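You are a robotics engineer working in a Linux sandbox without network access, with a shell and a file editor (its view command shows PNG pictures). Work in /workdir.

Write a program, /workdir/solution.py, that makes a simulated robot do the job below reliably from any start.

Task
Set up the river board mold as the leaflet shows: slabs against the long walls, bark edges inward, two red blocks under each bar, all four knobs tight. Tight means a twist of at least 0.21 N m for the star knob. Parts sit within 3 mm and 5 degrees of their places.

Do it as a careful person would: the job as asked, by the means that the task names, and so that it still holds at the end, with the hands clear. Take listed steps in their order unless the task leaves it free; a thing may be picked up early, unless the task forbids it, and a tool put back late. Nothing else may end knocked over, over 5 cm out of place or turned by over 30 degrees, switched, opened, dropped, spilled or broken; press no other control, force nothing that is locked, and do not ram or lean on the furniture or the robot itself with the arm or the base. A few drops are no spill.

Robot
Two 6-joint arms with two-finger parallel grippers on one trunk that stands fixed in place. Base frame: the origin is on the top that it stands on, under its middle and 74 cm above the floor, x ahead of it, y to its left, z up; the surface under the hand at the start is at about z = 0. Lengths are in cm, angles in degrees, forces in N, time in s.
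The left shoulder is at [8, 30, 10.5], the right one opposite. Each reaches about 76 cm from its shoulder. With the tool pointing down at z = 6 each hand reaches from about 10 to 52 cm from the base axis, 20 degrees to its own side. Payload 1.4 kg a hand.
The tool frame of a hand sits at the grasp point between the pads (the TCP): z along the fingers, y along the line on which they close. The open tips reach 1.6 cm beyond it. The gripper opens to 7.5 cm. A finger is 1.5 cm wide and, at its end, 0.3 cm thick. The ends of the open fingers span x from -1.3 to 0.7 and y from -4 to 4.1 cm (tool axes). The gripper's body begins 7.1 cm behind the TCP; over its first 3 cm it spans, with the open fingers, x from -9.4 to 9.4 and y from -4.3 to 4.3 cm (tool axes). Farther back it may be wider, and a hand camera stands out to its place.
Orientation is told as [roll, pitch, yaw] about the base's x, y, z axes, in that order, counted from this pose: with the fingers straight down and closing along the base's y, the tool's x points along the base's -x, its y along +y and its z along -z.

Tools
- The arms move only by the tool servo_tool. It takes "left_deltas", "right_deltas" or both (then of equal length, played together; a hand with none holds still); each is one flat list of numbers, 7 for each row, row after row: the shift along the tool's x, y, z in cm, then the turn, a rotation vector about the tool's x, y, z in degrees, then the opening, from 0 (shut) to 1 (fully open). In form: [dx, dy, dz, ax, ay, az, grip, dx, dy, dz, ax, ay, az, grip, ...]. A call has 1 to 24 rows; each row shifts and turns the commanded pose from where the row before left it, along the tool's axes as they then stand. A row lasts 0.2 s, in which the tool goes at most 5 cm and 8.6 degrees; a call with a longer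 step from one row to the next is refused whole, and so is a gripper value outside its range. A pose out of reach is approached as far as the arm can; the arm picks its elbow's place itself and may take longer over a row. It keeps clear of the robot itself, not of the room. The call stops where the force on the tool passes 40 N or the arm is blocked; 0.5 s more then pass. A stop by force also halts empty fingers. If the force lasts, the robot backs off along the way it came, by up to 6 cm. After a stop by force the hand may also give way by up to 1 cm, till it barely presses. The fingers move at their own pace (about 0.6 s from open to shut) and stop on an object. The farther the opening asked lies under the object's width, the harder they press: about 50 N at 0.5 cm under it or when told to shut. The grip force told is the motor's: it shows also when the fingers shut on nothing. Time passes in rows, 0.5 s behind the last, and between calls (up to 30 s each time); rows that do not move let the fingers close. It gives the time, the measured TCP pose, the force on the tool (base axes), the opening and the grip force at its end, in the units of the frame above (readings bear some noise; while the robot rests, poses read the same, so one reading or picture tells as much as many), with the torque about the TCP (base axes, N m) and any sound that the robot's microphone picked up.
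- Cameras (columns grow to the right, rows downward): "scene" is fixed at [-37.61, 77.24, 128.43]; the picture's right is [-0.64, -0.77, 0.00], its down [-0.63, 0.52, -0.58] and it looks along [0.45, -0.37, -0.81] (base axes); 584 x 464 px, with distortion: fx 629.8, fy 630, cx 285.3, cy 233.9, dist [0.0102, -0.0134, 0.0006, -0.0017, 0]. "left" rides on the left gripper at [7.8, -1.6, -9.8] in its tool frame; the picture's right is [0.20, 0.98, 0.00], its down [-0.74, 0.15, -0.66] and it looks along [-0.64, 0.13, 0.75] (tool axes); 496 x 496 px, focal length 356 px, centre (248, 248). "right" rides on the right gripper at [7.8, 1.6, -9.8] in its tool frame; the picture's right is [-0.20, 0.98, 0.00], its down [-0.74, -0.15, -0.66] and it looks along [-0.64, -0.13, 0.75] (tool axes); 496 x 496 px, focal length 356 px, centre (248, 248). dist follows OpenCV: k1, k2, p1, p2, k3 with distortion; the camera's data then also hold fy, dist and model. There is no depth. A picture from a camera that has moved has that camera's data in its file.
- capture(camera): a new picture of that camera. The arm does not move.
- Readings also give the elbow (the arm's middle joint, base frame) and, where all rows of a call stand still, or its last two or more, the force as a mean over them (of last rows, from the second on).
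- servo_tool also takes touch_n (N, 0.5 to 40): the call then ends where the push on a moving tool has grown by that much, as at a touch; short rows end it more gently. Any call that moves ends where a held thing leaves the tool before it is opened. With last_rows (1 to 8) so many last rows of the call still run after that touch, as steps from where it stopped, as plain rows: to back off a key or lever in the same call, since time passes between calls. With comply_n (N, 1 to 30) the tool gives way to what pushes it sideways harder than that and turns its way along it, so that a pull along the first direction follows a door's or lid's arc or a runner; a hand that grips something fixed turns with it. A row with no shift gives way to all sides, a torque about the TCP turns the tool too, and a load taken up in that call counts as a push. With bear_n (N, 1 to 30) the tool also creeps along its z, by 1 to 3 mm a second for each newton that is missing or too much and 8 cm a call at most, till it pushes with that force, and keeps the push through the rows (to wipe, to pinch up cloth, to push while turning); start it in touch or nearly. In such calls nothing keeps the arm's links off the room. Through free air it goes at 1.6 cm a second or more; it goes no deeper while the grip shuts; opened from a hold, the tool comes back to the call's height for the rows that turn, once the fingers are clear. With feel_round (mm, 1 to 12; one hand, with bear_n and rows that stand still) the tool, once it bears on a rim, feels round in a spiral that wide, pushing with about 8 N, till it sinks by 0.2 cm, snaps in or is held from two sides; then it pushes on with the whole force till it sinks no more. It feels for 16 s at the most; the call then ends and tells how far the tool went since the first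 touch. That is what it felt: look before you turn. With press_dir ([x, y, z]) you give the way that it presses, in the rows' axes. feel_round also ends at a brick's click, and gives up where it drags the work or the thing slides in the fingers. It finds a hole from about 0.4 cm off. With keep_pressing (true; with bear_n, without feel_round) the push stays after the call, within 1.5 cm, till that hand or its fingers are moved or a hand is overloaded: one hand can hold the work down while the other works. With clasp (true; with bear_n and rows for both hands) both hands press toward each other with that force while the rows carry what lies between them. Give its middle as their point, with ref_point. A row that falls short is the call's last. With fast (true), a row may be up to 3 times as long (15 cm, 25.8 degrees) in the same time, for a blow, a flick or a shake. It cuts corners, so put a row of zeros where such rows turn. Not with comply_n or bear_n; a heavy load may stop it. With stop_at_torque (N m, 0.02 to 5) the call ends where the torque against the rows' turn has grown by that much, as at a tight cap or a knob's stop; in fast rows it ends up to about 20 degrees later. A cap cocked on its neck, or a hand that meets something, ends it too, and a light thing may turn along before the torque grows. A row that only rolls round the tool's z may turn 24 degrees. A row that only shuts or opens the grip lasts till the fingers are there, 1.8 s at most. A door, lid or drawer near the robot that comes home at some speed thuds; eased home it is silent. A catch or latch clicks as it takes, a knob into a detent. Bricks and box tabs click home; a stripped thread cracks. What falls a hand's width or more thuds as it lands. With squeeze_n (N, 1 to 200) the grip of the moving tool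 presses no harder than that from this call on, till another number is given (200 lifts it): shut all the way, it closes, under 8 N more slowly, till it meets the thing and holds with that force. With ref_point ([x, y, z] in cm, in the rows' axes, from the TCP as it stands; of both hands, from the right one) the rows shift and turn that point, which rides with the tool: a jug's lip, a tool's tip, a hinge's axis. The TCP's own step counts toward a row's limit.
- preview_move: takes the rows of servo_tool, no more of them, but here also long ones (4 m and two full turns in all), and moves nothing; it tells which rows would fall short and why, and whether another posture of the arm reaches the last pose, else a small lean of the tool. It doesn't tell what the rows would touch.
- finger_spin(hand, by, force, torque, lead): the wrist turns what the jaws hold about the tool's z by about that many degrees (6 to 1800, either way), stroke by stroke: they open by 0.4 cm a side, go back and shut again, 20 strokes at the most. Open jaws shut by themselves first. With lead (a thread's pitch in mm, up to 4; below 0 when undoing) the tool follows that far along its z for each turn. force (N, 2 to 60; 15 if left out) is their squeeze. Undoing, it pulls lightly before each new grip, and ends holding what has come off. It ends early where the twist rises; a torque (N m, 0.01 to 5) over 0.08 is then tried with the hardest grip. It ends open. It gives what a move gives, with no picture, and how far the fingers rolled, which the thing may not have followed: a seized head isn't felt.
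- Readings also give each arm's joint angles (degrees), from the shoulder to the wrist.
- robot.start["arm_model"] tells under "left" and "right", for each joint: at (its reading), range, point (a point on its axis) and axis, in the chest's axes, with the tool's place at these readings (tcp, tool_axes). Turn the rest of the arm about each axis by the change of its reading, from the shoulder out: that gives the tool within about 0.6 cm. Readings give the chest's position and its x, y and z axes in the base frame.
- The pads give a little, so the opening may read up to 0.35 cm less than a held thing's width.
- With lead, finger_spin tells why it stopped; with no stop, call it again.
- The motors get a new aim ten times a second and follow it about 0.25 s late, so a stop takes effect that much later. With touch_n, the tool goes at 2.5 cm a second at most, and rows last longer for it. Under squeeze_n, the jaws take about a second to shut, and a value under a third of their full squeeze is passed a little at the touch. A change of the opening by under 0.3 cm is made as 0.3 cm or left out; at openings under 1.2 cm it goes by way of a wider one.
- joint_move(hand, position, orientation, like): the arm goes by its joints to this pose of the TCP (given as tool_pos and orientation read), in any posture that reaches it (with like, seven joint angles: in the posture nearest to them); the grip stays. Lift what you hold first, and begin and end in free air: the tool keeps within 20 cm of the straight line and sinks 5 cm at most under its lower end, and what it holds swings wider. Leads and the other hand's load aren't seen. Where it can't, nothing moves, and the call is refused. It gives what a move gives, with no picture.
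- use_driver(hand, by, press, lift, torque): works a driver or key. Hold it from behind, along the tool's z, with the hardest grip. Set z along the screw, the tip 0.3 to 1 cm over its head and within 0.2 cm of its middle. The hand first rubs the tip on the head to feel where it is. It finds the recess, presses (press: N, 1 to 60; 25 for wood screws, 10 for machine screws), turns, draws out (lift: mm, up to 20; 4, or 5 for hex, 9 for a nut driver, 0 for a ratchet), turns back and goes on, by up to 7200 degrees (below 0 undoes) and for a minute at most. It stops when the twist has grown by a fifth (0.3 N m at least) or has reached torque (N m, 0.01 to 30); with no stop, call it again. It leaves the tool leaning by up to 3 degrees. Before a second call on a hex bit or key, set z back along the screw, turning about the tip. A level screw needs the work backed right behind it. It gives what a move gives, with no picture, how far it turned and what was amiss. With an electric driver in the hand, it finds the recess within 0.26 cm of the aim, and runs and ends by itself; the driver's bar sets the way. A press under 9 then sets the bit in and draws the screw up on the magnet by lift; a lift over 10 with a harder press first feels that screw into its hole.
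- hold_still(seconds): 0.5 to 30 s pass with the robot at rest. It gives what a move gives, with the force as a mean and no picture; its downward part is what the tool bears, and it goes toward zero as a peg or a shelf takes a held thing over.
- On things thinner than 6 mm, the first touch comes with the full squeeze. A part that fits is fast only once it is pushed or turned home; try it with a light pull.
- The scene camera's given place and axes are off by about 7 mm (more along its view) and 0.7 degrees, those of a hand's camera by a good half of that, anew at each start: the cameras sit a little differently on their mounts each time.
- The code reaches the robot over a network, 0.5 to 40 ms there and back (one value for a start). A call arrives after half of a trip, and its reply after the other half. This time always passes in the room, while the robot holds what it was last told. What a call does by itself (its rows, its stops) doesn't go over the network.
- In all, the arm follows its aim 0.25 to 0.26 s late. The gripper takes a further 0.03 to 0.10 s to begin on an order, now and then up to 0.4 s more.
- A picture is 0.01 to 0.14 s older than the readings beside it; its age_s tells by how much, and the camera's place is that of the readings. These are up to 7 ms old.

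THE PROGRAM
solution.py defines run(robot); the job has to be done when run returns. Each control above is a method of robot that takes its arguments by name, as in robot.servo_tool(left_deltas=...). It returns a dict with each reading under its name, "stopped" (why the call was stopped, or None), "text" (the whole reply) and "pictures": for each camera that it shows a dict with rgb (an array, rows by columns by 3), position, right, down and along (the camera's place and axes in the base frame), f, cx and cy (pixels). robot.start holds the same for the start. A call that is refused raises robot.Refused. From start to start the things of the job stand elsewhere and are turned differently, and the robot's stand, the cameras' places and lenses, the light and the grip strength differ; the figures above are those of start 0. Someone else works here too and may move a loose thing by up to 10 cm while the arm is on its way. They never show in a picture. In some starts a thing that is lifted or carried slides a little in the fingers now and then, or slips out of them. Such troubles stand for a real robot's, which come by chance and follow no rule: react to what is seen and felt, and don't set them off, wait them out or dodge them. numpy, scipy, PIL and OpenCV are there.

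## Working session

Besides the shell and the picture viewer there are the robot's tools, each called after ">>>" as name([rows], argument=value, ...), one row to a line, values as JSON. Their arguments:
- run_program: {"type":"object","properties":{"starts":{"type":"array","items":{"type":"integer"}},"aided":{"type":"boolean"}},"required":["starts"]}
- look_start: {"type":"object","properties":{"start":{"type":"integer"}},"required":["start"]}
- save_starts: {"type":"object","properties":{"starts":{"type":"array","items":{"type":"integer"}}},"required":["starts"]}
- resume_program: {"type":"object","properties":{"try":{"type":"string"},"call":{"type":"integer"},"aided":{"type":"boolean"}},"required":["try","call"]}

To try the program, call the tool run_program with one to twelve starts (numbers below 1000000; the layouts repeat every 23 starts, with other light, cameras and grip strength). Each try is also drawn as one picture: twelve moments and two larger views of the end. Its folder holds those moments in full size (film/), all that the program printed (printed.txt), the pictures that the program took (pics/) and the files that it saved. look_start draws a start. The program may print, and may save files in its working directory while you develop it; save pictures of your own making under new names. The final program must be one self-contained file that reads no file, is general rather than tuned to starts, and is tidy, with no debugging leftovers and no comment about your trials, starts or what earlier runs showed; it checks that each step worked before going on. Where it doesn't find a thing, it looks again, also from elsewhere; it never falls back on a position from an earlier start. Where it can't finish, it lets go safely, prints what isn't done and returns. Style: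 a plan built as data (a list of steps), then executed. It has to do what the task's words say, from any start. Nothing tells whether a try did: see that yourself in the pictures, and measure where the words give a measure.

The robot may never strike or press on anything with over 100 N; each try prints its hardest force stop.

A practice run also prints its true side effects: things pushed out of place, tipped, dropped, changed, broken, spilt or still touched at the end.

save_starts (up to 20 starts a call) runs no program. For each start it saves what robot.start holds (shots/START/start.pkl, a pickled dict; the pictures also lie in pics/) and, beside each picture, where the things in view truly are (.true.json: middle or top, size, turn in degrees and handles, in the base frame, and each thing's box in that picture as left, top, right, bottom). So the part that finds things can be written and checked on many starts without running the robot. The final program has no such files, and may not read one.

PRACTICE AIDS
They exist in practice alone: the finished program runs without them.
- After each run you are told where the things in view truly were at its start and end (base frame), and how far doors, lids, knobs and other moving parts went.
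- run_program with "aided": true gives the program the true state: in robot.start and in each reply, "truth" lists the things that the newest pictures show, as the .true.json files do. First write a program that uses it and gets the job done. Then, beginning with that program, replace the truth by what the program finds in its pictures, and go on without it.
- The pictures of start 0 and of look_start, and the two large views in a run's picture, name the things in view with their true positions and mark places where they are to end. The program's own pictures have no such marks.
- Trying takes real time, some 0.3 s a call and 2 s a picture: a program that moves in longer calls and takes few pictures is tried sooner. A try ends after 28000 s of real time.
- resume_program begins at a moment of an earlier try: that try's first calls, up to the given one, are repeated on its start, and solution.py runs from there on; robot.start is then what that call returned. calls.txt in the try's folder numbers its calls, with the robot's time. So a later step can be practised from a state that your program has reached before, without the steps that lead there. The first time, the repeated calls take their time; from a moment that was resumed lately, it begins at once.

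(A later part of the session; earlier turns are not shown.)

```bash
cd /workdir && cat src/p7_work.py
```

```text
# ---------------------------------------------------------------- the work

KIT = ["base"] + ["long wall"] * 2 + ["walnut slab", "maple slab"] + ["end wall", "bar"] * 2 + ["block", "knob"] * 4


def vantage(swing, reach, side):
    """A posture from which a hand's camera looks steeply down, to the inner (1) or outer (-1) side of its arm."""
    shoulder, elbow, wrist, tilt = {"near": (-28, 102, 82, 22), "middle": (-10, 88, 81, 22), "far": (10, 66, 78, 27)}[reach]
    return rad([swing, shoulder, elbow, wrist, 90 - side * tilt, side * 104])


VANTAGES = {
    "left": [vantage(0, "near", -1), vantage(-20, "near", -1), vantage(-70, "near", -1), vantage(-55, "middle", -1),
             vantage(-60, "far", -1), vantage(-40, "far", -1), vantage(-20, "far", -1), vantage(-70, "far", 1),
             vantage(-90, "near", 1), vantage(-45, "near", 1), vantage(-5, "far", 1), vantage(5, "middle", 1),
             vantage(60, "far", 1)],
    "right": [vantage(70, "far", -1), vantage(45, "middle", -1), vantage(60, "far", 1), vantage(40, "middle", 1),
              vantage(45, "near", 1), vantage(20, "middle", 1), vantage(15, "near", 1), vantage(-15, "near", 1),
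              vantage(-5, "middle", -1), vantage(-5, "near", -1)]}
PARKED = {"left": vantage(-25, "near", 1), "right": vantage(-30, "near", -1)}

STILL = np.r_[0.03, 0.03, 0, 0, 0, rad(0.1)]
IN_HAND = np.r_[0.3, 0.1, 0.2, rad([1.5, 2.5, 1.5])]
SLIDES = (0.25 * IN_HAND, IN_HAND, IN_HAND * [3, 1, 4, 1, 4, 1])
SEATED = np.r_[0.12, 0.12, 0.12, rad([0.7, 0.7, 1.0])]

# The share of its edges that a fallen part has to show. It is low, as a knob may come to rest on any of its lobes.
FALLEN_FIT = 0.35

# How far aside of and above its seat a part may seem. Studs and slots guide the walls, so only a gross miss counts.
LEEWAY = {"long wall": (0.7, 0.9), "end wall": (0.6, 0.9), "block": (0.18, 0.35), "bar": (0.3, 0.35)}

# The reach of the strokes with which a part feels for its way, and each try's direction and shift to the side.
SWEEP = 1.1
SWEEPS = [(rad(angle), aside) for angle, aside in
          ((0, 0), (45, 0), (0, 0.3), (180, 0.3), (135, 0), (90, 0.3), (270, 0.3), (180, 0))]

# A slab is laid off its wall by a finger's room. Its way down leads one end and then the other past the end walls.
SLAB_GAP, SLAB_TILT = 1.35, rad(4)
SLAB_WAY = ((0.35, 4.3), (0.35, 3.0), (-0.15, 3.0), (-0.15, 1.6))
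KNOB_TORQUE, THREAD = 0.3, 6 * 2 * np.pi


class Workshop:
    """The two arms, what is known of the table, and the skills that the plan calls on."""

    def __init__(self, robot):
        self.robot, self.world, self.room = robot, World(KIT), Room()
        self.arms = {hand: Arm(robot, hand, self.world) for hand in ("left", "right")}
        self.left = self.arms["left"]
        self.planner = Planner(self.world, self.room, self.arms)

    # ---- looking

    def survey(self):
        """Finds the errors of arms and cameras, the parts, and what else stands on the table."""
        world, views = self.world, []
        for hand, arm in self.arms.items():
            world.match_fingers(View(self.robot.start["pictures"][hand], arm.reading))
            arm.swing([arm.lifted(arm.reading.q, 6), PARKED[hand] if hand == "right" else VANTAGES[hand][0]])
        for hand, arm in self.arms.items():
            for q in VANTAGES[hand]:
                arm.swing([q])
                views.append(arm.picture())
            arm.swing([PARKED[hand]])
        prior = world.P.copy()
        for view in views:
            self.read(view, least=0.8)
        world.P = prior
        for part in world.parts:
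            world.loosen(part.slot, lying(2.0, rad(6)))
        for view in views:
            self.read(view, least=0.62)
        for view in views:
            world.open(view)
            self.room.add(world, view)
        self.room.finish(world)
        for arm in self.arms.values():
            arm.narrow_limits()
        print('survey',sum(p.known for p in world.parts),np.degrees(world.x[:6]))  #DEV

    def read(self, view, least):
        """Sets a picture right by the parts that are known, and looks for the others in it."""
        world = self.world
        world.open(view)
        known = world.in_view(view)
        share = world.match(view, known) if known else None
        absent = set()
        for part in world.parts if share is None or share > 0.45 else ():
            if part.known and part.parent is None and vacant(world, view, part):
                part.known = False
            if not part.known and part.kind not in absent and not discover(world, view, part, least):
                absent.add(part.kind)

    def seek(self, part):
        """Looks for a part from above, first where it was last and then all over the table."""
        world, last = self.world, self.world.place(part)[:2, 3]
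        part.known = False
        looks = [(arm, q + [shift, 0, 0, 0, 0, 0], shift) for shift in (0, rad(-11))
                 for hand, arm in self.arms.items() for q in VANTAGES[hand]]
        looks.sort(key=lambda look: np.linalg.norm(look[0].truly(look[1])[:2, 3] - last) - 200 * look[2])
        for arm, q, _ in looks:
            self.travel(arm, q)
            view = arm.picture()
            if rediscover(world, view, part, world.camera(view)[:2, 3], VIEW_RADIUS):
                return self.room.finish(world)
        raise Trouble(f"the {part.kind} was not found")

    def sight_loose(self, arm, part):
        """Looks at a part that lies on the table."""
        world, view = self.world, arm.picture()
        if not (world.follow(view, [part], [lying(0.5, rad(2.5))], 0.7 if part.upright else FALLEN_FIT)
                or rediscover(world, view, part, world.place(part)[:2, 3], 13)):
            self.seek(part)

    def sight_held(self, arm, view, fresh=False):
        """Measures how a part that was just taken sits in the fingers, or whether it has slid since."""
        world, part = self.world, arm.held
        if not arm.holds(part):
            raise Trouble(f"the {part.kind} is not in the fingers")
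        x, P = world.x.copy(), world.P.copy()
        if world.follow(view, [part], SLIDES, 0.65 if part.upright else FALLEN_FIT) is False:
            raise Trouble(f"the {part.kind} does not show in the fingers")
        if not fresh and np.dot(apart(pose(*x[part.slot]), pose(*world.x[part.slot])), (1, part.shape.high[0])) < 0.2:
            world.x, world.P = x, P
        print('   held',np.r_[self.world.x[part.slot[:3]],np.degrees(self.world.x[part.slot[3:]])],arm.reading.opening)  #DEV

    def sight_mold(self, view):
        """Sets the picture right by the base and what is seated on it."""
        world, held = self.world, self.left.held
        if held:
            free = np.ones_like(view.clear)
            world.blot(view, free, held)
            view.clear &= cv2.erode(free, np.ones((11, 11), np.uint8))
        parts = [world.base] + [part for part in world.parts if part.known and part.parent is world.base]
        if world.follow(view, parts, [STILL, lying(0.4, rad(1.5))], 0.55) is False:
            yaw = world.base.slot[5]
            before = world.x[yaw]
            self.left.lift(3.0)
            self.seek(world.base)
            world.x[yaw] = before + wrap(world.x[yaw] - before, world.base.shape.period)
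            raise Trouble("the mold was not where it was expected")

    # ---- carrying

    def remoteness(self, part):
        """How far a part lies from the left arm."""
        return np.linalg.norm(self.world.place(part)[:2, 3] - self.left.chain.foot) if part.known else np.inf

    def park(self, but=None):
        for arm in self.arms.values():
            if arm is not but and np.abs(arm.reading.q - PARKED[arm.hand]).max() > 0.1:
                arm.swing(self.planner.path(arm, PARKED[arm.hand]))

    def travel(self, arm, q):
        """Takes an arm to a posture, with the other one out of its way."""
        self.park(but=arm)
        arm.swing(self.planner.path(arm, q))

    def travel_over(self, arm, T, height):
        _, q, room = arm.reckon(T)
        if room < 0:
            raise Trouble(f"the {arm.hand} arm does not reach")
        self.travel(arm, arm.lifted(q, height))

    def grasp_of(self, arm):
        """The tool's pose in the frame of the part that it holds."""
        return inverse(DOWN @ pose(*self.world.x[arm.held.slot]))

    def pick(self, part, take):
        """Takes a part. Tells whether it did: not if it was moved meanwhile, or slid in the fingers."""
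        world, arm = self.world, take.arm
        planned, form, height = world.place(part), part.form, part.shape.height + 1.3
        arm.opening = take.opening
        self.travel_over(arm, planned @ take.approach, height)
        here, on_table = arm.reading, part.parent is None
        self.sight_loose(arm, part)
        now = min(alike(part, world.place(part)), key=lambda T: apart(T, planned)[1])
        distance, angle = apart(now, planned)
        print(' pick',part.form,arm.hand,numbers(now)[[0,1,5]],'moved %.2f %.1f'%(distance,np.degrees(angle)))  #DEV
        T = now @ take.approach
        if arm.reading is not here or part.form != form or distance > 1.5 or angle > rad(15) or arm.reckon(T)[2] < rad(0.5):
            return False
        arm.settle(arm.truly(arm.lifted(arm.reckon(T)[1], height)), within=0.3)
        if arm.settle(T, within=0.18) < part.handling.tip + 0.2:
            arm.grip(0)
        else:
            self.planner.missed.append((arm.hand, T))
        if not arm.holds(part):
            print('MISSED',part.form,arm.reading.opening)  #DEV
            if arm.opening == 0:
                part.form = min([form] + part.forms, key=lambda form: abs(HANDLING[form].width - arm.reading.opening))
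            arm.grip(take.opening)
            arm.lift(height)
            return False
        arm.held, arm.grasp = part, take.grasp
        world.put(part, arm.hand, DOWN @ inverse(take.grasp), IN_HAND)
        arm.lift(2.5)
        self.sight_held(arm, arm.picture(), fresh=True)
        slid = inverse(take.grasp) @ self.grasp_of(arm)
        if on_table and (abs(slid[2, 3]) > 0.7 or slid[2, 2] < np.cos(rad(12))):
            print('SLID',part.kind,numbers(slid))  #DEV
            self.set_down(arm, now, take.opening)
        return arm.held is part

    def let_go(self, arm, opening, parent, T, spread):
        """Opens the fingers on a part that rests at T."""
        part, arm.held = arm.held, None
        self.world.put(part, parent, T, spread)
        arm.aim = blend(arm.aim, arm.reading.tool, 0.5)
        arm.grip(0, LIGHT_SQUEEZE)
        arm.grip(opening, LIGHT_SQUEEZE)

    def set_down(self, arm, goal, opening):
        """Puts the held part on the table."""
        part, T = arm.held, goal @ self.grasp_of(arm)
        if apart(T, arm.tool())[0] > 3:
            self.travel_over(arm, T, 2.0)
            arm.settle(raised(T, 0.8), within=0.4)
        arm.glide(raised(T, -0.5), pace=0.3)
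        x, y, *_, yaw = numbers(self.world.place(part, arm.reading))
        print(' set down',numbers(self.world.place(part, arm.reading)))  #DEV
        self.let_go(arm, opening, None, pose(x, y, yaw=yaw), lying(0.2, rad(1.5)))
        arm.lift(part.shape.height + 1.5)

    def stand_up(self, part):
        """Tips a fallen part over its edge, on a free place, and draws the fingers away so that it falls upright."""
        take, goal = self.planner.tumble(part)
        if self.pick(part, take):
            arm, T = take.arm, goal @ self.grasp_of(take.arm)
            self.travel_over(arm, T, 2.0)
            arm.settle(raised(T, 0.8), within=0.3)
            arm.settle(raised(T, -0.15), within=0.3, touching=True)
            print(' tipped',numbers(inverse(goal)@self.world.place(part,arm.reading)),np.degrees(arm.reading.q),arm.reading.force)  #DEV
            self.let_go(arm, TIPPING[part.form][1], None, pose(*goal[:2, 3]), FLAT)
            part.known = False
            arm.go([drawn_back(arm.aim)], pace=0.25)
            arm.lift(5.0)

    def unload(self, arm):
        """Puts what a hand holds on a free place of the table. If the hand is empty, its part counts as lost."""
        part, world = arm.held, self.world
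        arm.grip(0)
        if arm.reading.opening < 0.5:
            world.put(part, None, pose(*arm.tool()[:2, 3]), FLAT)
            arm.held, part.known = None, False
            return
        arm.lift(3.0)
        opening = min(arm.reading.opening + 2.5, FULLY_OPEN)
        for spot in self.planner.stopovers(part, world.place(part, arm.reading)):
            for goal in alike(part, spot):
                if self.planner.ease(arm, goal @ arm.grasp, opening, part) > 1:
                    world.put(part, arm.hand, DOWN @ inverse(arm.grasp), IN_HAND)
                    return self.set_down(arm, goal, opening)
        raise Trouble(f"no place for the {part.kind} was found")

    def recover(self):
        """Empties both hands and draws them up."""
        for arm in self.arms.values():
            for _ in range(3):
                try:
                    if arm.held:
                        self.unload(arm)
                    if arm.tool()[2, 3] < 16:
                        arm.grip(min(arm.reading.opening + 1.2, FULLY_OPEN) if arm.opening == 0 else arm.opening)
                        arm.lift(6.0)
                    break
                except Trouble as trouble:
                    print("While clearing a hand:", trouble)

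    def fetch(self, part, seats):
        """Gets a part into the left hand, held so that it can go on one of these seats. Returns its number."""
        self.planner.missed.clear()
        for _ in range(9):
            if not part.known:
                self.seek(part)
            if not part.upright:
                self.stand_up(part)
                continue
            take, seat, stopover = self.planner.route(part, seats)
            if self.pick(part, take):
                if seat is not None:
                    return seat
                self.set_down(take.arm, stopover, take.opening)
        raise Trouble(f"the {part.kind} could not be taken")

    # ---- seating

    def tool_for(self, goal):
        """Where the tool has to be for the held part to be at this pose in the mold."""
        return self.world.place(self.world.base) @ goal @ self.grasp_of(self.left)

    def offset(self, part, goal):
        """How far a part is off a pose in the mold: the shift of its middle, and the worst miss of its two ends."""
        world = self.world
        T = inverse(world.place(world.base) @ goal) @ world.place(part, self.left.reading)
        ends = np.array([[-1, 0, 0], [1, 0, 0]]) * min(part.shape.high[0], STUD_Y) * (not part.shape.round)
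        return T[:3, 3], np.abs(carry(T, ends) - ends).max(axis=0)

    def look_down(self):
        view = self.left.picture()
        self.sight_held(self.left, view)
        self.sight_mold(view)

    def align(self, goal, within, touching=False):
        """Brings the held part to a pose over the mold, by its pictures."""
        arm = self.left
        for _ in range(3):
            arm.settle(self.tool_for(goal), touching=touching)
            self.look_down()
            shift, miss = self.offset(arm.held, goal)
            print('  align',10*shift,10*miss)  #DEV
            if miss[:2].max() < within:
                return

    def sink(self, goal, height):
        """Lowers the held part to a height over its seat with trembling joints. Returns the height that it gets to."""
        arm = self.left
        start, end = arm.aim, arm.reckon(self.tool_for(raised(goal, height)))[0]
        count = max(5, int(apart(start, end)[0] / 0.4))
        aims = [blend(start, end, (i + 1) / count) for i in range(count)] + [end] * 3
        rows = np.arange(len(aims))
        arm.go(arm.shaken(aims, 0.6 * (-1) ** rows * np.minimum(1, rows[::-1] / 4)))
        shift, miss = self.offset(arm.held, goal)
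        print('  sink %.2f'%height,10*shift,10*miss,arm.reading.force)  #DEV
        return shift[2]

    def sweep(self, goal, height, angle, aside=0.0):
        """Drags the held part crosswise over what it has caught on, with a light push, so that it can drop past."""
        arm = self.left
        strokes = np.array([(0, 0), (0, 1), (0, -1), (0, 0), (1, 0), (-1, 0), (0, 0)]) * SWEEP + [aside, 0]
        spots = [goal @ pose(*pose(yaw=angle)[:2, :2] @ stroke, height - 0.65) for stroke in strokes]
        arm.go([arm.reckon(self.tool_for(spot))[0] for spot in spots], pace=0.28)
        print('  sweep',10*self.offset(arm.held, goal)[0])  #DEV

    def insert(self, goal):
        """Leads the held part past its ledges and onto its seat. It never leans on one by more than a few newtons."""
        arm, ledges = self.left, self.left.held.handling.ledges
        height, sweeps = ledges[0] + HOVER, list(SWEEPS)
        self.align(raised(goal, height), within=0.08)
        arm.settle(self.tool_for(raised(goal, ledges[0] - 0.3)), within=0.2, touching=True)
        while sweeps:
            ledge = next((ledge for ledge in ledges if ledge < height + 0.7), 0)
            before, height = height, self.sink(goal, max(min(height, ledge) - 0.9, -0.55))
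            if height < 0.3 or height < 0.45 and ledge == 0:
                return
            if height > before - 0.3:
                height = max(height, min((ledge for ledge in ledges if ledge > height - 0.7), default=0))
                self.align(raised(goal, height + HOVER), within=0.12)
                self.sweep(goal, height, *sweeps.pop(0))
        raise Trouble(f"the {arm.held.kind} does not go in")

    def bring(self, part, seat):
        """Carries the held part to well over its seat, and returns the pose that it is to take there.

        A long wall hides its studs, so they are first sighted from beside.
        """
        arm, entry = self.left, part.handling.ledges[0]
        ease, goal = self.planner.seat_ease(part, self.grasp_of(arm), seat)
        if not ease:
            raise Trouble(f"the {part.kind} cannot be seated as it is held")
        for aside in (-3.5, 0) if part.kind == "long wall" else (0,):
            T = self.tool_for(goal @ pose(0, aside, entry + HOVER))
            if not aside or arm.reckon(T)[2] > rad(2):
                self.travel_over(arm, T, 1.5)
                self.look_down()
        return goal

    def release(self, goal):
        """Lets go of a seated part, as widely as there is room, and draws the fingers up."""
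        arm, part = self.left, self.left.held
        openings = np.minimum(arm.reading.opening + np.array([3.4, 2.4, 1.5, 0.7]), FULLY_OPEN)
        roomy = (o for o in openings if self.planner.hand_clearance(arm, raised(arm.tool(), 0.5), o, part) > 0.4)
        self.let_go(arm, next(roomy, openings[-1]), self.world.base, goal, SEATED)
        arm.lift(max(3.0, part.handling.ledges[0] + 0.5))

    def fit(self, part, seat):
        """Lowers a wall or a bar onto its seat."""
        goal = self.bring(part, seat)
        self.insert(goal)
        self.release(goal)

    def lay(self, goal):
        """Brings the held part exactly over its seat, all but touching it, and lets it go."""
        part, above = self.left.held, raised(goal, 0.1)
        self.align(above, within=0.08, touching=True)
        print('  laid',10*self.offset(part, goal)[0],TRU(self,part,goal))  #DEV
        if self.offset(part, above)[1].max() > 0.4:
            raise Trouble(f"the {part.kind} does not get down to its place")
        self.release(goal)

    def lay_block(self, part, seat):
        goal = self.bring(part, seat)
        self.align(raised(goal, HOVER), within=0.2)
        self.lay(goal)

    def lay_slab(self, part, seat):
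        """Leads a slab between the end walls, first one end and then the other, and lays it down."""
        goal = self.bring(part, seat)
        way = [goal @ pose(x, 0, height, pitch=-SLAB_TILT) for x, height in SLAB_WAY]
        self.align(way[0], within=0.15)
        for T in way[1:]:
            self.left.settle(self.tool_for(T), within=0.2, touching=True)
        self.look_down()
        print('  between',10*self.offset(part, way[-1])[1])  #DEV
        if self.offset(part, way[-1])[1][2] > 0.4:
            raise Trouble(f"the {part.kind} has caught on an end wall")
        self.lay(goal)

    # ---- checking

    def inspect(self, part, seat):
        """Looks at a part in the mold. Returns how far it is off its seat, like offset."""
        arm, world, expected = self.left, self.world, pose(*self.world.x[part.slot])
        goal = min(alike(part, seat), key=lambda T: apart(T, expected)[1])
        ray = (arm.tool() - world.place(part))[:3, 3]
        if np.linalg.norm(ray[:2]) > 4.5 or ray[2] > 12:
            tools = [world.place(part) @ grasp for grasp in grasps(part, 0)]
            self.travel_over(arm, self.planner.handiest(tools, part.handling.width, part), 4.0)
        arm.opening = FULLY_OPEN
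        arm.lift(2.0)
        view = arm.picture()
        part.known = False
        self.sight_mold(view)
        flat = part.kind == "block" or "slab" in part.kind
        world.put(part, world.base, expected, 0)
        if not world.follow(view, [part], [lying(0.35, rad(1.5)), lying(0.9, rad(4))] if flat else [SEATED, 4 * SEATED], 0.6):
            part.known, part.seat = False, None
            raise Trouble(f"the {part.kind} does not show at its place")
        shift, miss = self.offset(part, goal)
        print(' INSPECT',part.kind,10*shift,10*miss,TRU(self,part,goal))  #DEV
        return shift, miss

    def check(self, part, seat):
        """Makes sure that a part sits right. If it does not, it is to be taken and seated again."""
        shift, miss = self.inspect(part, seat)
        aside, above = LEEWAY[part.kind]
        if np.linalg.norm(shift[:2]) > aside + 0.025 * part.reseated or miss[2] > above:
            part.seat, part.reseated = None, part.reseated + 1
            raise Trouble(f"the {part.kind} is off its place")

    def push(self, part, start, end):
        """Pushes with shut fingers along the y axis of two poses, which lie where they first and last touch."""
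        arm, start = self.left, frame(end[:3, :3], start[:3, 3])
        before = start @ pose(0, -1.0, FINGER_TIP)
        tool = self.planner.handiest([before @ pose(yaw=spin) @ DOWN for spin in (0, np.pi)], 0.0, part)
        hand = inverse(start @ pose(y=-1.0)) @ tool
        arm.opening = 0
        self.travel_over(arm, tool, 3.5)
        for height in (1.8, 0.0):
            arm.settle(raised(tool, height), within=0.2)
        for T in (start, end):
            arm.settle(T @ pose(y=-0.15) @ hand, within=0.15, touching=True)
        print('  push',numbers(inverse(end)@arm.tool())[:3],arm.reading.force)  #DEV
        arm.glide(end @ pose(y=-1.2) @ hand, pace=0.6)
        arm.lift(3.5)
        for other in self.world.parts:
            self.world.loosen(other.slot, 2 * STILL * (other.parent is self.world.base))

    def push_home(self, part, seat):
        """Pushes a slab against the long wall by its bark edge, and to the middle by way of the end wall that it is near."""
        world, home = self.world, seat @ pose(y=SLAB_GAP)
        bark = pose(part.handling.middle[0], SLAB_BACK - part.handling.width, 0.6)
        for tries in range(6):
            shift, _ = self.inspect(part, home)
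            mold, side = world.place(world.base) @ home, np.sign(shift[0])
            if shift[1] < -0.12 - 0.02 * tries:
                self.push(part, world.place(part) @ bark, mold @ bark)
            elif abs(shift[0]) > 0.16 + 0.02 * tries:
                face = mold @ pose(side * (SLOT_X + 0.6), SLAB_BACK - WALL_FACE, 1.6, yaw=side * np.pi / 2)
                self.push(part, face, face @ pose(y=0.15))
            else:
                return
            world.put(part, world.base, home, SEATED)
        raise Trouble(f"the {part.kind} does not lie against the wall")

    # ---- screwing

    def twist(self, stud, tool, angle, step):
        """Turns the tool clockwise about a stud. Returns the angle that it got through, and whether the twist stopped it."""
        arm, before = self.left, heading(self.left.reading.tool)
        aims = [arm.reckon(stud @ pose(yaw=-yaw) @ tool)[0] for yaw in np.arange(step, angle + 1e-6, step)]
        stop = arm.play(aims, stop_at_torque=KNOB_TORQUE)
        turned = wrap(before - heading(arm.reading.tool) - np.pi / 2) + np.pi / 2
        print('  twist %.0f'%np.degrees(turned),10*(inverse(stud)@arm.tool())[:3,3],arm.reading.force,arm.reading.opening,stop)  #DEV
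        return turned, bool(stop) and "torque" in stop

    def start_thread(self, part, seat):
        """Sets the held knob on its stud and turns it till it withstands a light pull."""
        arm, world, entry = self.left, self.world, part.handling.ledges[0]
        tool, angle, opening = self.planner.stroke(part, seat)
        for way in rad([0, 45, 180, 225, 90, 135]):
            goal = seat @ pose(yaw=heading(tool) - heading(self.grasp_of(arm)))
            self.travel_over(arm, self.tool_for(raised(goal, entry + HOVER)), 0.5)
            self.look_down()
            self.align(raised(goal, entry + HOVER), within=0.07)
            arm.glide(self.tool_for(raised(goal, 0.5)), pace=0.2)
            if self.offset(part, goal)[0][2] > entry - 0.4:
                self.sweep(goal, entry - 0.2, way)
            arm.glide(self.tool_for(raised(goal, 0.2)), pace=0.2)
            print('  on stud',10*self.offset(part, goal)[0])  #DEV
            if np.linalg.norm(self.offset(part, goal)[0][:2]) < 0.5:
                part.turned, _ = self.twist(world.place(world.base) @ goal, raised(self.grasp_of(arm), 0.2), angle, TWIST_STEP)
                low = arm.tool()
                arm.play([arm.reckon(raised(low, 1.8))[0]], pace=0.3)
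                print('  pull',10*(arm.tool()-low)[:3,3],arm.reading.force)  #DEV
                if arm.tool()[2, 3] - low[2, 3] < 0.6:
                    arm.play([arm.reckon(low)[0]])
                    return self.let_go(arm, opening, world.base, seat, SEATED)
            arm.lift(1.5)
        raise Trouble("the knob does not take to its thread")

    def regrip(self, stud, tool, opening):
        """Opens the fingers round a knob, turns back and takes the knob again."""
        arm = self.left
        arm.grip(opening)
        if apart(arm.tool(), stud @ tool)[0] > 1.5:
            self.travel_over(arm, stud @ tool, 3.0)
            self.sight_mold(arm.picture())
        back = wrap(heading(stud @ tool) - heading(arm.tool()) - np.pi / 2) + np.pi / 2
        yaws = np.linspace(back, 0, int(abs(back) / TWIST_STEP) + 1, endpoint=False)[1:]
        arm.go([arm.reckon(stud @ pose(z=0.6, yaw=-yaw) @ tool)[0] for yaw in yaws])
        arm.settle(stud @ tool, within=0.4)
        arm.grip(0)
        if abs(arm.reading.opening - HANDLING["knob"].width) > 0.6:
            raise Trouble("the fingers have missed the knob")

    def tighten(self, part, seat):
        """Runs a knob down, stroke by stroke, till the twist has stopped the hand twice in a row."""
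        arm, world = self.left, self.world
        tool, angle, opening = self.planner.stroke(part, seat)
        while part.turned < 2 * THREAD:
            stud = world.place(world.base) @ seat
            self.regrip(stud, tool, opening)
            turned, stopped = self.twist(stud, tool, angle, TWIST_STEP)
            part.turned += turned
            if stopped and self.twist(stud, pose(yaw=-turned) @ tool, rad(16), rad(2))[1]:
                break
        else:
            raise Trouble("the knob does not get tight")
        print(' TIGHT %.0f'%np.degrees(part.turned))  #DEV
        goal = seat @ pose(yaw=heading(inverse(stud) @ arm.tool() @ DOWN))
        world.put(part, world.base, goal, SEATED)
        arm.grip(opening)
        arm.lift(3.0)
        if part.turned < 0.8 * THREAD and self.inspect(part, goal)[0][2] > 0.3:
            raise Trouble("the knob is stuck above its bar")
```

```bash
cd /workdir && cat src/p8_run.py src/p4_find.py
```

```text
# ---------------------------------------------------------------- the plan

# A step seats parts of these kinds: one skill gets a held part onto a seat, the other finishes and checks it.
Step = namedtuple("Step", "name kinds seats place finish")
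ACROSS = np.pi / 2
TRIES = 5

SLABS = ["walnut slab", "maple slab"]
SLAB_SEATS = [pose(yaw=side) @ pose(0, WALL_FACE - SLAB_BACK - SLAB_GAP, PLATE_TOP) for side in (0, np.pi)]
BLOCK_SEATS = [pose(x, y, SLAB_TOP) for x in (-STUD_X, STUD_X) for y in (-BLOCK_Y, BLOCK_Y)]

PLAN = [
    Step("long walls over the studs", ["long wall"],
         [pose(yaw=side) @ pose(0, STUD_Y, PLATE_TOP) for side in (0, np.pi)], Workshop.fit, Workshop.check),
    Step("end walls in the slots", ["end wall"],
         [pose(x, 0, PLATE_TOP, yaw=ACROSS) for x in (-SLOT_X, SLOT_X)], Workshop.fit, Workshop.check),
    Step("slabs against the long walls", SLABS, SLAB_SEATS, Workshop.lay_slab, Workshop.push_home),
    Step("blocks on the slabs", ["block"], BLOCK_SEATS, Workshop.lay_block, Workshop.check),
    Step("slabs checked once more", SLABS, SLAB_SEATS, Workshop.lay_slab, Workshop.push_home),
    Step("blocks checked once more", ["block"], BLOCK_SEATS, Workshop.lay_block, Workshop.check),
    Step("bars over the studs", ["bar"],
         [pose(x, 0, WALL_TOP, yaw=ACROSS) for x in (-STUD_X, STUD_X)], Workshop.fit, Workshop.check),
    Step("knobs tight", ["knob"],
         [pose(x, y, BAR_TOP) for x in (-STUD_X, STUD_X) for y in (-STUD_Y, STUD_Y)], Workshop.start_thread, Workshop.tighten),
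]


def carry_out(shop, step):
    """Seats the parts of one step, the nearest first, and tries again after a trouble. Tells whether all sit."""
    parts = [part for part in shop.world.parts if part.kind in step.kinds]
    failures = dict.fromkeys(parts, 0)
    failures = {p: 0 for p in parts if step.name not in getattr(p, 'passed', ())}  #DEV
    while failures:
        checkpoint(shop)  #DEV
        part = min(failures, key=lambda part: (failures[part], shop.remoteness(part)))
        if failures[part] == TRIES:
            return False
        try:
            if part.seat is None:
                free = [i for i in range(len(step.seats)) if all(other.seat != i for other in parts)]
                index = free[shop.fetch(part, [step.seats[i] for i in free])]
                step.place(shop, part, step.seats[index])
                part.seat = index
            step.finish(shop, part, step.seats[part.seat])
            del failures[part]
            part.passed = getattr(part, 'passed', ()) + (step.name,)  #DEV
        except (Trouble, shop.robot.Refused) as trouble:
            print(f"Trouble with the {part.kind}: {trouble}")
            failures[part] += 1
            checkpoint(shop,'trouble')  #DEV
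            shop.recover()
    return True


def run(robot):
    np.set_printoptions(precision=2,suppress=True,linewidth=200)  #DEV
    shop, steps = Workshop(robot), list(PLAN)
    try:
        shop.survey()
        while steps and carry_out(shop, steps[0]):
            steps.pop(0)
        shop.park()
    except (Trouble, robot.Refused) as trouble:
        print("Trouble:", trouble)
        shop.recover()
    print("Not done: " + "; ".join(step.name for step in steps) if steps else "The mold is set up.")
    FINAL(shop)  #DEV
# ---------------------------------------------------------------- finding the parts and what else stands about

CELL, VIEW_RADIUS = 0.35, 38.0
FLAT = np.r_[0, 0, 0.03, rad(0.1), rad(0.1), 0]


def lying(shift, angle):
    """The spread of the pose of a part that lies flat."""
    return FLAT + [shift, shift, 0, 0, 0, angle]


def stencils(shape, yaw):
    """Weights for the inside of a part's footprint and for a rim round it, in which its ends count more."""
    half = (shape.high - shape.low) / 2
    steps = CELL * np.arange(-int((np.linalg.norm(half) + 2) / CELL), int((np.linalg.norm(half) + 2) / CELL) + 1)
    local = np.abs(np.dstack(np.meshgrid(steps, steps)) @ pose(yaw=yaw)[:2, :2])
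    beyond = np.linalg.norm(local, axis=2) - half[1] if shape.round else np.max(local - half, axis=2)
    margin = min(0.6, 0.1 + 0.2 * half[1])
    core = beyond < -margin
    rim = (beyond > margin) * (beyond < margin + 0.8) * (1 + 3 * (local[..., 0] > half[0]) * (not shape.round))
    return core / core.sum(), rim / rim.sum()


def unexplained(world, view, skip=None):
    """The part of a picture that neither the gripper nor a known part takes up."""
    free = view.clear.copy()
    for part in world.in_view(view):
        if part is not skip:
            world.blot(view, free, part)
    return free


def vacant(world, view, part):
    """Whether a picture shows bare table where a part is taken to lie."""
    shape = part.shape
    core = shape.points[(shape.points[:, 2] == shape.height) & (shape.owner == 0)] * [0.7, 0.5, 1]
    pixels = view.project(world.camera(view), carry(world.place(part), core))[None]
    seen = view.sample(view.clear, pixels) > 0
    return seen.mean() > 0.5 and view.sample(view.colours["table"], pixels)[seen].mean() > 0.6


def candidates(world, view, part, shape, centre, radius, least):
    """Poses on the table near a point at which a part's colour fills a shape's outline and the table shows round it."""
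    camera = world.camera(view)
    steps = np.arange(-radius - shape.high[0] - 2, radius + shape.high[0] + 2, CELL)
    xs, ys = np.meshgrid(centre[0] + steps, centre[1] + steps)
    top, foot = (view.project(camera, np.dstack([xs, ys, 0 * xs + z])) for z in (shape.height, 0.1))
    seen = view.sample(unexplained(world, view, part), top).astype(np.float32)
    table = np.maximum(*(view.sample(view.colours["table"], pixels) for pixels in (top, foot))).astype(np.float32)
    filled = view.sample(view.colours[part.kind], top) * (1 - table)
    if np.sum(filled * seen) * CELL ** 2 < 0.4 * np.prod(shape.high - shape.low):
        return []
    evidence = seen * (filled - 0.5), seen * (table - 0.5)
    yaws = [0.0] if shape.round else np.linspace(0, np.pi, 45, endpoint=False)
    scores = [sum(cv2.filter2D(image, -1, kernel, borderType=cv2.BORDER_CONSTANT)
                  for image, kernel in zip(evidence, stencils(shape, yaw))) for yaw in yaws]
    best, turned = np.max(scores, axis=0), np.argmax(scores, axis=0)
    best[np.hypot(xs - centre[0], ys - centre[1]) > radius] = 0
    best = cv2.GaussianBlur(best, (3, 3), 0.5)
    found = []
    while len(found) < 4 and best.max() > least:
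        at = np.unravel_index(best.argmax(), best.shape)
        found.append(pose(xs[at], ys[at], yaw=yaws[turned[at]]))
        local = carry(inverse(found[-1]), np.dstack([xs, ys, 0 * xs]))
        best[np.all(np.abs(local[..., :2]) < 2 * shape.high, axis=2)] = 0
    return found


def guesses(form, T):
    """The ways in which a form may lie where its outline shows, each with the spread of its pose."""
    shape = SHAPES[form]
    turns = {2 * np.pi: (0, np.pi), np.pi / 3: (0, np.pi / 6)}.get(shape.period, (0,))
    return [(form, T @ pose(yaw=yaw), lying(0.6, rad(10 if shape.high[0] < 2 else 2.5))) for yaw in turns]


def discover(world, view, part, least):
    """Looks for a part all over a picture. Tells whether it was found."""
    least -= 0.25 * (part is world.base)
    return any(world.choose(view, part, guesses(part.form, T), least=0.7)
               for T in candidates(world, view, part, part.shape, world.camera(view)[:2, 3], VIEW_RADIUS, least))


def rediscover(world, view, part, centre, radius):
    """Looks near a point for a part that may have been moved or have fallen over. Tells whether it was found."""
    least = 0.37 if part is world.base else 0.58
    found = [guess for form in part.forms for T in candidates(world, view, part, SHAPES[form], centre, radius, least)
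             for guess in guesses(form, T)]
    return world.choose(view, part, found, least=0.7)


class Room:
    """A map of the table: where it is bare, and where things stand that are not of the kit."""

    ORIGIN, SIZE, STEP = np.array([-20.0, -65.0]), (360, 220), 0.5
    LOW, TALL = 2.5, 10.6

    def __init__(self):
        rows, columns = np.indices(self.SIZE)
        self.grid = self.ORIGIN + self.STEP * np.dstack([columns, rows])
        self.bare, self.covered, self.white, self.seen = np.zeros((4, *self.SIZE))
        self.gaps = {}

    def add(self, world, view):
        camera, free = world.camera(view), unexplained(world, view)
        low, high = (view.project(camera, np.dstack([self.grid, np.full(self.SIZE, z)])) for z in (0.0, self.TALL - 0.4))
        near = np.linalg.norm(self.grid - camera[:2, 3], axis=2) < 1.3 * camera[2, 3]
        table, shown = view.sample(view.colours["table"], low), view.sample(cv2.erode(free, None, iterations=3), low)
        self.bare += near * shown * table
        self.covered += near * shown * (1 - table)
        self.seen += near * view.sample(free, high)
        self.white += near * view.sample(free * view.colours["white"], high)

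    def finish(self, world):
        """Flat things only hide the table. Tall ones, the paint jars and the leaflet, are white at a jar's height."""
        def tidy(mask, width):
            disc = cv2.getStructuringElement(cv2.MORPH_ELLIPSE, (width, width))
            return cv2.morphologyEx(mask.astype(np.uint8), cv2.MORPH_OPEN, disc)

        for part in world.parts:
            if part.known and part.parent is None:
                local = carry(inverse(world.place(part)), np.dstack([self.grid, np.zeros(self.SIZE)]))[..., :2]
                self.bare += 100 * np.all((local > part.shape.low - 0.8) & (local < part.shape.high + 0.8), axis=2)
        low = tidy((self.covered > 0) & (self.bare == 0), 5)
        tall = tidy((self.white > 0.7 * self.seen) & (self.covered >= 0.15 * self.bare), 7)
        self.gaps = {height: self.STEP * (cv2.distanceTransform(1 - mask, cv2.DIST_L2, 5) - 1)
                     for height, mask in ((self.LOW, low), (self.TALL, tall))}

    def cells(self, points):
        columns, rows = np.rint((points[:, :2] - self.ORIGIN) / self.STEP).astype(int).T
        return np.clip(rows, 0, self.SIZE[0] - 1), np.clip(columns, 0, self.SIZE[1] - 1)
```

```bash
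cd /workdir && grep -n "" runs/042_start84/full.txt | grep -v "settle\|held \|follow base\|excess" | awk -F: '$1>600' | cut -c1-150 | tail -120
```

```text
1049:    choose fallen knob 0.35
1050:    choose fallen knob 0.34
1051:    choose fallen knob 0.43
1052:    choose fallen knob 0.3
1053:    [pic 168]
1054:    [pic 169]
1055:    [pic 170]
1056:    choose knob 0.22
1057:    choose knob 0.29
1058:    choose fallen knob 0.38
1059:    choose fallen knob 0.32
1060:    choose fallen knob 0.57
1061:    choose fallen knob 0.47
1062:    [pic 171]
1063:    choose fallen knob 0.25
1064:    choose fallen knob 0.32
1065:    choose fallen knob 0.19
1066:    choose fallen knob 0.25
1067:    [pic 172]
1068:    choose fallen knob 0.46
1069:    choose fallen knob 0.41
1070:    choose fallen knob 0.28
1071:    choose fallen knob 0.29
1072:    choose fallen knob 0.46
1073:    choose fallen knob 0.51
1074:    [pic 173]
1075:    [pic 174]
1076:    choose fallen knob 0.32
1077:    choose fallen knob 0.3
1078:    choose fallen knob 0
1079:    choose fallen knob 0.73
1080: pick fallen knob left [  2.91 -29.47  -0.89] moved 98.19 51.2
1081:Trouble with the knob: no way to stand the knob up was found
1082: == checkpoint 865 trouble t=1412
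1083: == checkpoint 865  t=1412
1084:    [pic 175]
1085:   follow knob 0.78 0.5
1086: pick knob right [ 37.77 -27.97   0.83] moved 0.26 0.1
1089:    [pic 176]
1090:   follow knob 1.0 0.075
1093: set down [26.74 -5.3  -0.07  0.   -0.   -0.  ]
1095:    [pic 177]
1096:   follow knob 0.8 0.5
1097: pick knob left [26.62 -5.22 -0.01] moved 0.14 0.6
1102:    [pic 178]
1103:   follow knob 1.0 0.075
1105:    [pic 179]
1106:   follow knob 0.92 0.075
1115:    [pic 180]
1116:   follow knob 0.94 0.075
1120:  align [ 0.02 -0.04 -0.67] [0.02 0.04 0.67]
1121:  sweep [-0.52  0.31  7.82]
1122:  on stud [-0.38  0.01  7.73]
1123:  twist 180 [ 1.21 -0.12 27.25] [ 2.4 -1.9  4.1] 2.78 None
1124:  pull [-0.83  0.49  0.74] [ -3.8   1.8 -12.8]
1126:  twist 179 [ 0.37  1.24 23.85] [ 3.6 -1.5  1.3] 2.77 None
1128:  twist 180 [ 0.49  1.77 23.33] [ 1.3 -0.8  2.1] 2.76 None
1130:  twist 180 [ 1.36  3.2  23.55] [ 3.3 -2.2  3. ] 2.76 None
1132:  twist 179 [ 0.69  2.02 23.52] [-0.7  1.   1.8] 2.77 None
1134:  twist 180 [ 0.82  1.71 23.34] [ 3.3 -1.5  2.3] 2.77 None
1136:  twist 179 [ 0.48  2.31 23.95] [-0.4  0.9  1.1] 2.77 None
1138:  twist 180 [ 0.3   1.89 23.48] [ 3.7 -1.8  1.2] 2.76 None
1140:  twist 179 [ 0.76  2.35 23.59] [-0.9 -0.5  1.6] 2.76 None
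1143:  twist 179 [-0.03  1.36 24.29] [ 1.6 -1.4  0.7] 2.78 None
1145:  twist 180 [ 0.63  1.61 23.43] [ 2.6 -1.6  1.9] 2.77 None
1147:  twist 179 [ 0.41  0.98 23.76] [ 2.9 -2.3  1.1] 2.77 None
1149:  twist 23 [-0.77  0.23 24.61] [1.6 0.7 0.4] 2.77 stopped in row 5 (left hand): the torque grew by the amount asked; the commanded pose is now th
1150:  twist 1 [-0.86  0.12 24.59] [2.1 1.3 1.1] 2.77 stopped in row 4 (left hand): the torque grew by the amount asked; the commanded pose is now the
1151: TIGHT 2176
1153: == checkpoint 980  t=1658
1154:    [pic 181]
1155:   follow knob 0.8 0.5
1156: pick knob right [ 43.94 -25.     0.58] moved 0.04 0.0
1160:    [pic 182]
1161:   follow knob 1.0 0.075
1164: set down [30.41 -3.08 -0.05  0.01 -0.01 -0.  ]
1167:    [pic 183]
1168:   follow knob 0.77 0.5
1169: pick knob left [30.37 -3.04 -0.  ] moved 0.06 0.1
1175:    [pic 184]
1176:   follow knob 1.0 0.075
1178:    [pic 185]
1179:   follow knob 0.91 0.075
1184:    [pic 186]
1185:   follow knob 0.85 0.075
1186:   follow knob 0.86 0.3
1187:   follow knob 0.58 0.8999999999999999
1190:  align [ 0.1  -0.5  -0.36] [0.1  0.5  0.36]
1191:  on stud [ 0.18 -0.06  7.07]
1192:  twist 179 [-0.42  0.21 28.53] [-0.6 -0.5  4. ] 2.82 None
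1193:  pull [-1.37  0.09  0.86] [ -2.7   1.9 -14.5]
1195:  twist 179 [ 0.02  1.43 22.41] [ 1.  -2.   0.8] 2.78 None
1197:  twist 179 [ 0.08  1.78 22.1 ] [ 0.1 -1.3  0.6] 2.78 None
1199:  twist 179 [ 0.11  1.36 21.67] [ 0.7 -1.9 -0.6] 2.77 None
1201:  twist 180 [ 0.02  2.07 21.59] [ 0.  -1.2  0.6] 2.78 None
1203:  twist 179 [ 0.12  2.   21.32] [ 0.1 -1.   0.4] 2.78 None
1205:  twist 180 [-0.25  2.67 21.57] [ 1.  -0.5  1. ] 2.78 None
1207:  twist 179 [-0.11  1.51 21.4 ] [2.4 0.7 1.1] 2.79 None
1209:  twist 179 [-0.3   1.18 21.29] [-1.4 -0.9  0.2] 2.79 None
1212:  twist 178 [-0.04 -0.15 21.98] [-1.3  0.8  0.3] 2.77 None
1214:  twist 179 [-0.07  1.91 21.47] [-0.1  1.  -0.1] 2.77 None
1216:  twist 179 [-0.36  1.69 21.18] [-1.2 -0.1  0.5] 2.77 None
1219:  twist 29 [ 0.89  1.95 22.94] [0.3 0.6 1. ] 2.78 stopped in row 5 (left hand): the torque grew by the amount asked; the commanded pose is now th
1220:  twist 0 [ 0.86  2.17 22.93] [ 1.1 -1.4 -0.1] 2.78 stopped in row 4 (left hand): the torque grew by the amount asked; the commanded pose is now 
1221: TIGHT 2179
1222: == checkpoint 1094  t=1901
1223:Trouble with the knob: no way to stand the knob up was found
1224: == checkpoint 1094 trouble t=1901
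1225: == checkpoint 1096  t=1903
1226:Trouble with the knob: no way to stand the knob up was found
1227: == checkpoint 1096 trouble t=1903
1228: == checkpoint 1096  t=1903
1229:Trouble with the knob: no way to stand the knob up was found
1230: == checkpoint 1096 trouble t=1903
1231: == checkpoint 1096  t=1903
1232:Trouble with the knob: no way to stand the knob up was found
1233: == checkpoint 1096 trouble t=1903
1234: == checkpoint 1096  t=1903
1235:Not done: knobs tight
1236:calls 1098 pics 187 real 3510 robot 3353
```

```bash
cd /workdir && grep -n "" runs/042_start84/full.txt | sed -n '900,1052p' | grep -v "settle\|follow base\|excess\|twist 1[78]" | cut -c1-150; ls runs/042_start84; cat runs/042_start84/printed.txt | tail -30 | cut -c1-200
```

```text
902:  align [-0.01 -0.4   0.09] [0.01 0.4  0.09]
903:  sweep [-3.64 -3.62 13.78]
904:  on stud [-3.53 -3.64 13.65]
905:    [pic 139]
906:   follow knob 0.98 0.075
907:   held [ 0.07  0.03 -2.19  0.02 -0.34 -0.12] 2.96
913:    [pic 140]
914:   follow knob 1.0 0.075
915:   held [ 0.07  0.03 -2.19  0.02 -0.34 -0.12] 2.96
918:  align [1.22 0.02 0.07] [1.22 0.02 0.07]
920:    [pic 141]
921:   follow knob 1.0 0.075
922:   held [ 0.07  0.03 -2.19  0.02 -0.34 -0.12] 2.96
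925:  align [ 0.1  -0.44  0.1 ] [0.1  0.44 0.1 ]
926:  on stud [ 1.03 -0.03  7.23]
928:  pull [-1.45  0.78  0.85] [ -2.1   3.6 -16.5]
952:  twist 30 [-1.66 -0.24 21.95] [0.1 0.4 0.6] 2.91 stopped in row 6 (left hand): the torque grew by the amount asked; the commanded pose is now the
953:  twist 1 [-1.39  0.04 21.96] [ 0.6 -0.2 -0.5] 2.91 stopped in row 4 (left hand): the torque grew by the amount asked; the commanded pose is now t
954: TIGHT 2184
955: == checkpoint 752  t=1133
956:    [pic 142]
957:   follow knob 0.75 0.5
958: pick knob left [33.22 72.75 -0.07] moved 0.17 0.6
967:    [pic 143]
968:   follow knob 0.81 0.075
969:   follow knob 0.81 0.3
970:   follow knob 0.79 0.8999999999999999
971:   held [  -0.3     0.     -2.19  -19.19  -10.52 -118.25] 2.87
975: set down [26.65 65.81  0.5   0.02 -0.01 -0.  ]
976:    [pic 144]
977:   follow knob 0.26 0.5
978:    [pic 145]
979:    choose knob 0.47
980:    choose knob 0.49
981:    choose fallen knob 0.49
982:    choose fallen knob 0.48
983:    [pic 146]
984:    choose knob 0.65
985:    choose knob 0.55
986:    choose fallen knob 0.66
987:    choose fallen knob 0.53
988:    [pic 147]
989:    choose knob 0.5
990:    choose knob 0.49
991:    choose fallen knob 0.68
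992:    choose fallen knob 0.62
993:    [pic 148]
994:    choose fallen knob 0.65
995:    choose fallen knob 0.56
996:    [pic 149]
997:    choose knob 0.48
998:    choose knob 0.41
999:    choose fallen knob 0.38
1000:    choose fallen knob 0.44
1001:    [pic 150]
1002:    choose fallen knob 0.36
1003:    choose fallen knob 0.3
1004:    [pic 151]
1005:    [pic 152]
1006:    [pic 153]
1007:    choose fallen knob 0.17
1008:    choose fallen knob 0.35
1009:    [pic 154]
1011:    [pic 155]
1012:    choose knob 0.62
1013:    choose knob 0.49
1014:    choose fallen knob 0.56
1015:    choose fallen knob 0.64
1016:    [pic 156]
1017:    [pic 157]
1018:    choose knob 0.63
1019:    choose knob 0.36
1020:    choose fallen knob 0.6
1021:    choose fallen knob 0.53
1022:    [pic 158]
1023:    [pic 159]
1024:    choose fallen knob 0.45
1025:    choose fallen knob 0.41
1026:    [pic 160]
1027:    [pic 161]
1028:    choose fallen knob 0.45
1029:    choose fallen knob 0.45
1030:    choose fallen knob 0.35
1031:    choose fallen knob 0.33
1032:    choose fallen knob 0.53
1033:    choose fallen knob 0.54
1035:    [pic 162]
1036:    [pic 163]
1037:    choose fallen knob 0.48
1038:    choose fallen knob 0.31
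1039:    [pic 164]
1040:    choose fallen knob 0.6
1041:    choose fallen knob 0.49
1042:    [pic 165]
1043:    [pic 166]
1044:    choose fallen knob 0.62
1045:    choose fallen knob 0.64
1046:    [pic 167]
1047:    choose fallen knob 0.36
1048:    choose fallen knob 0.3
1049:    choose fallen knob 0.35
1050:    choose fallen knob 0.34
1051:    choose fallen knob 0.43
1052:    choose fallen knob 0.3
calls.txt
film
film.png
full.txt
log.pkl
pics
printed.txt
solution.py
state_1094.pkl
state_1096.pkl
state_132.pkl
state_190.pkl
state_243.pkl
state_295.pkl
state_364.pkl
state_383.pkl
state_430.pkl
state_432.pkl
state_494.pkl
state_538.pkl
state_54.pkl
state_563.pkl
state_566.pkl
state_569.pkl
state_572.pkl
state_575.pkl
state_578.pkl
state_581.pkl
state_611.pkl
state_638.pkl
state_752.pkl
state_82.pkl
state_865.pkl
state_980.pkl
views.pkl
survey 17 [ 0.18 -0.62 -0.16 -1.7   1.2   0.09] | Trouble with the block: the block is off its place | Trouble with the knob: no way to stand the knob up was found | Trouble with the knob: no way to s
```

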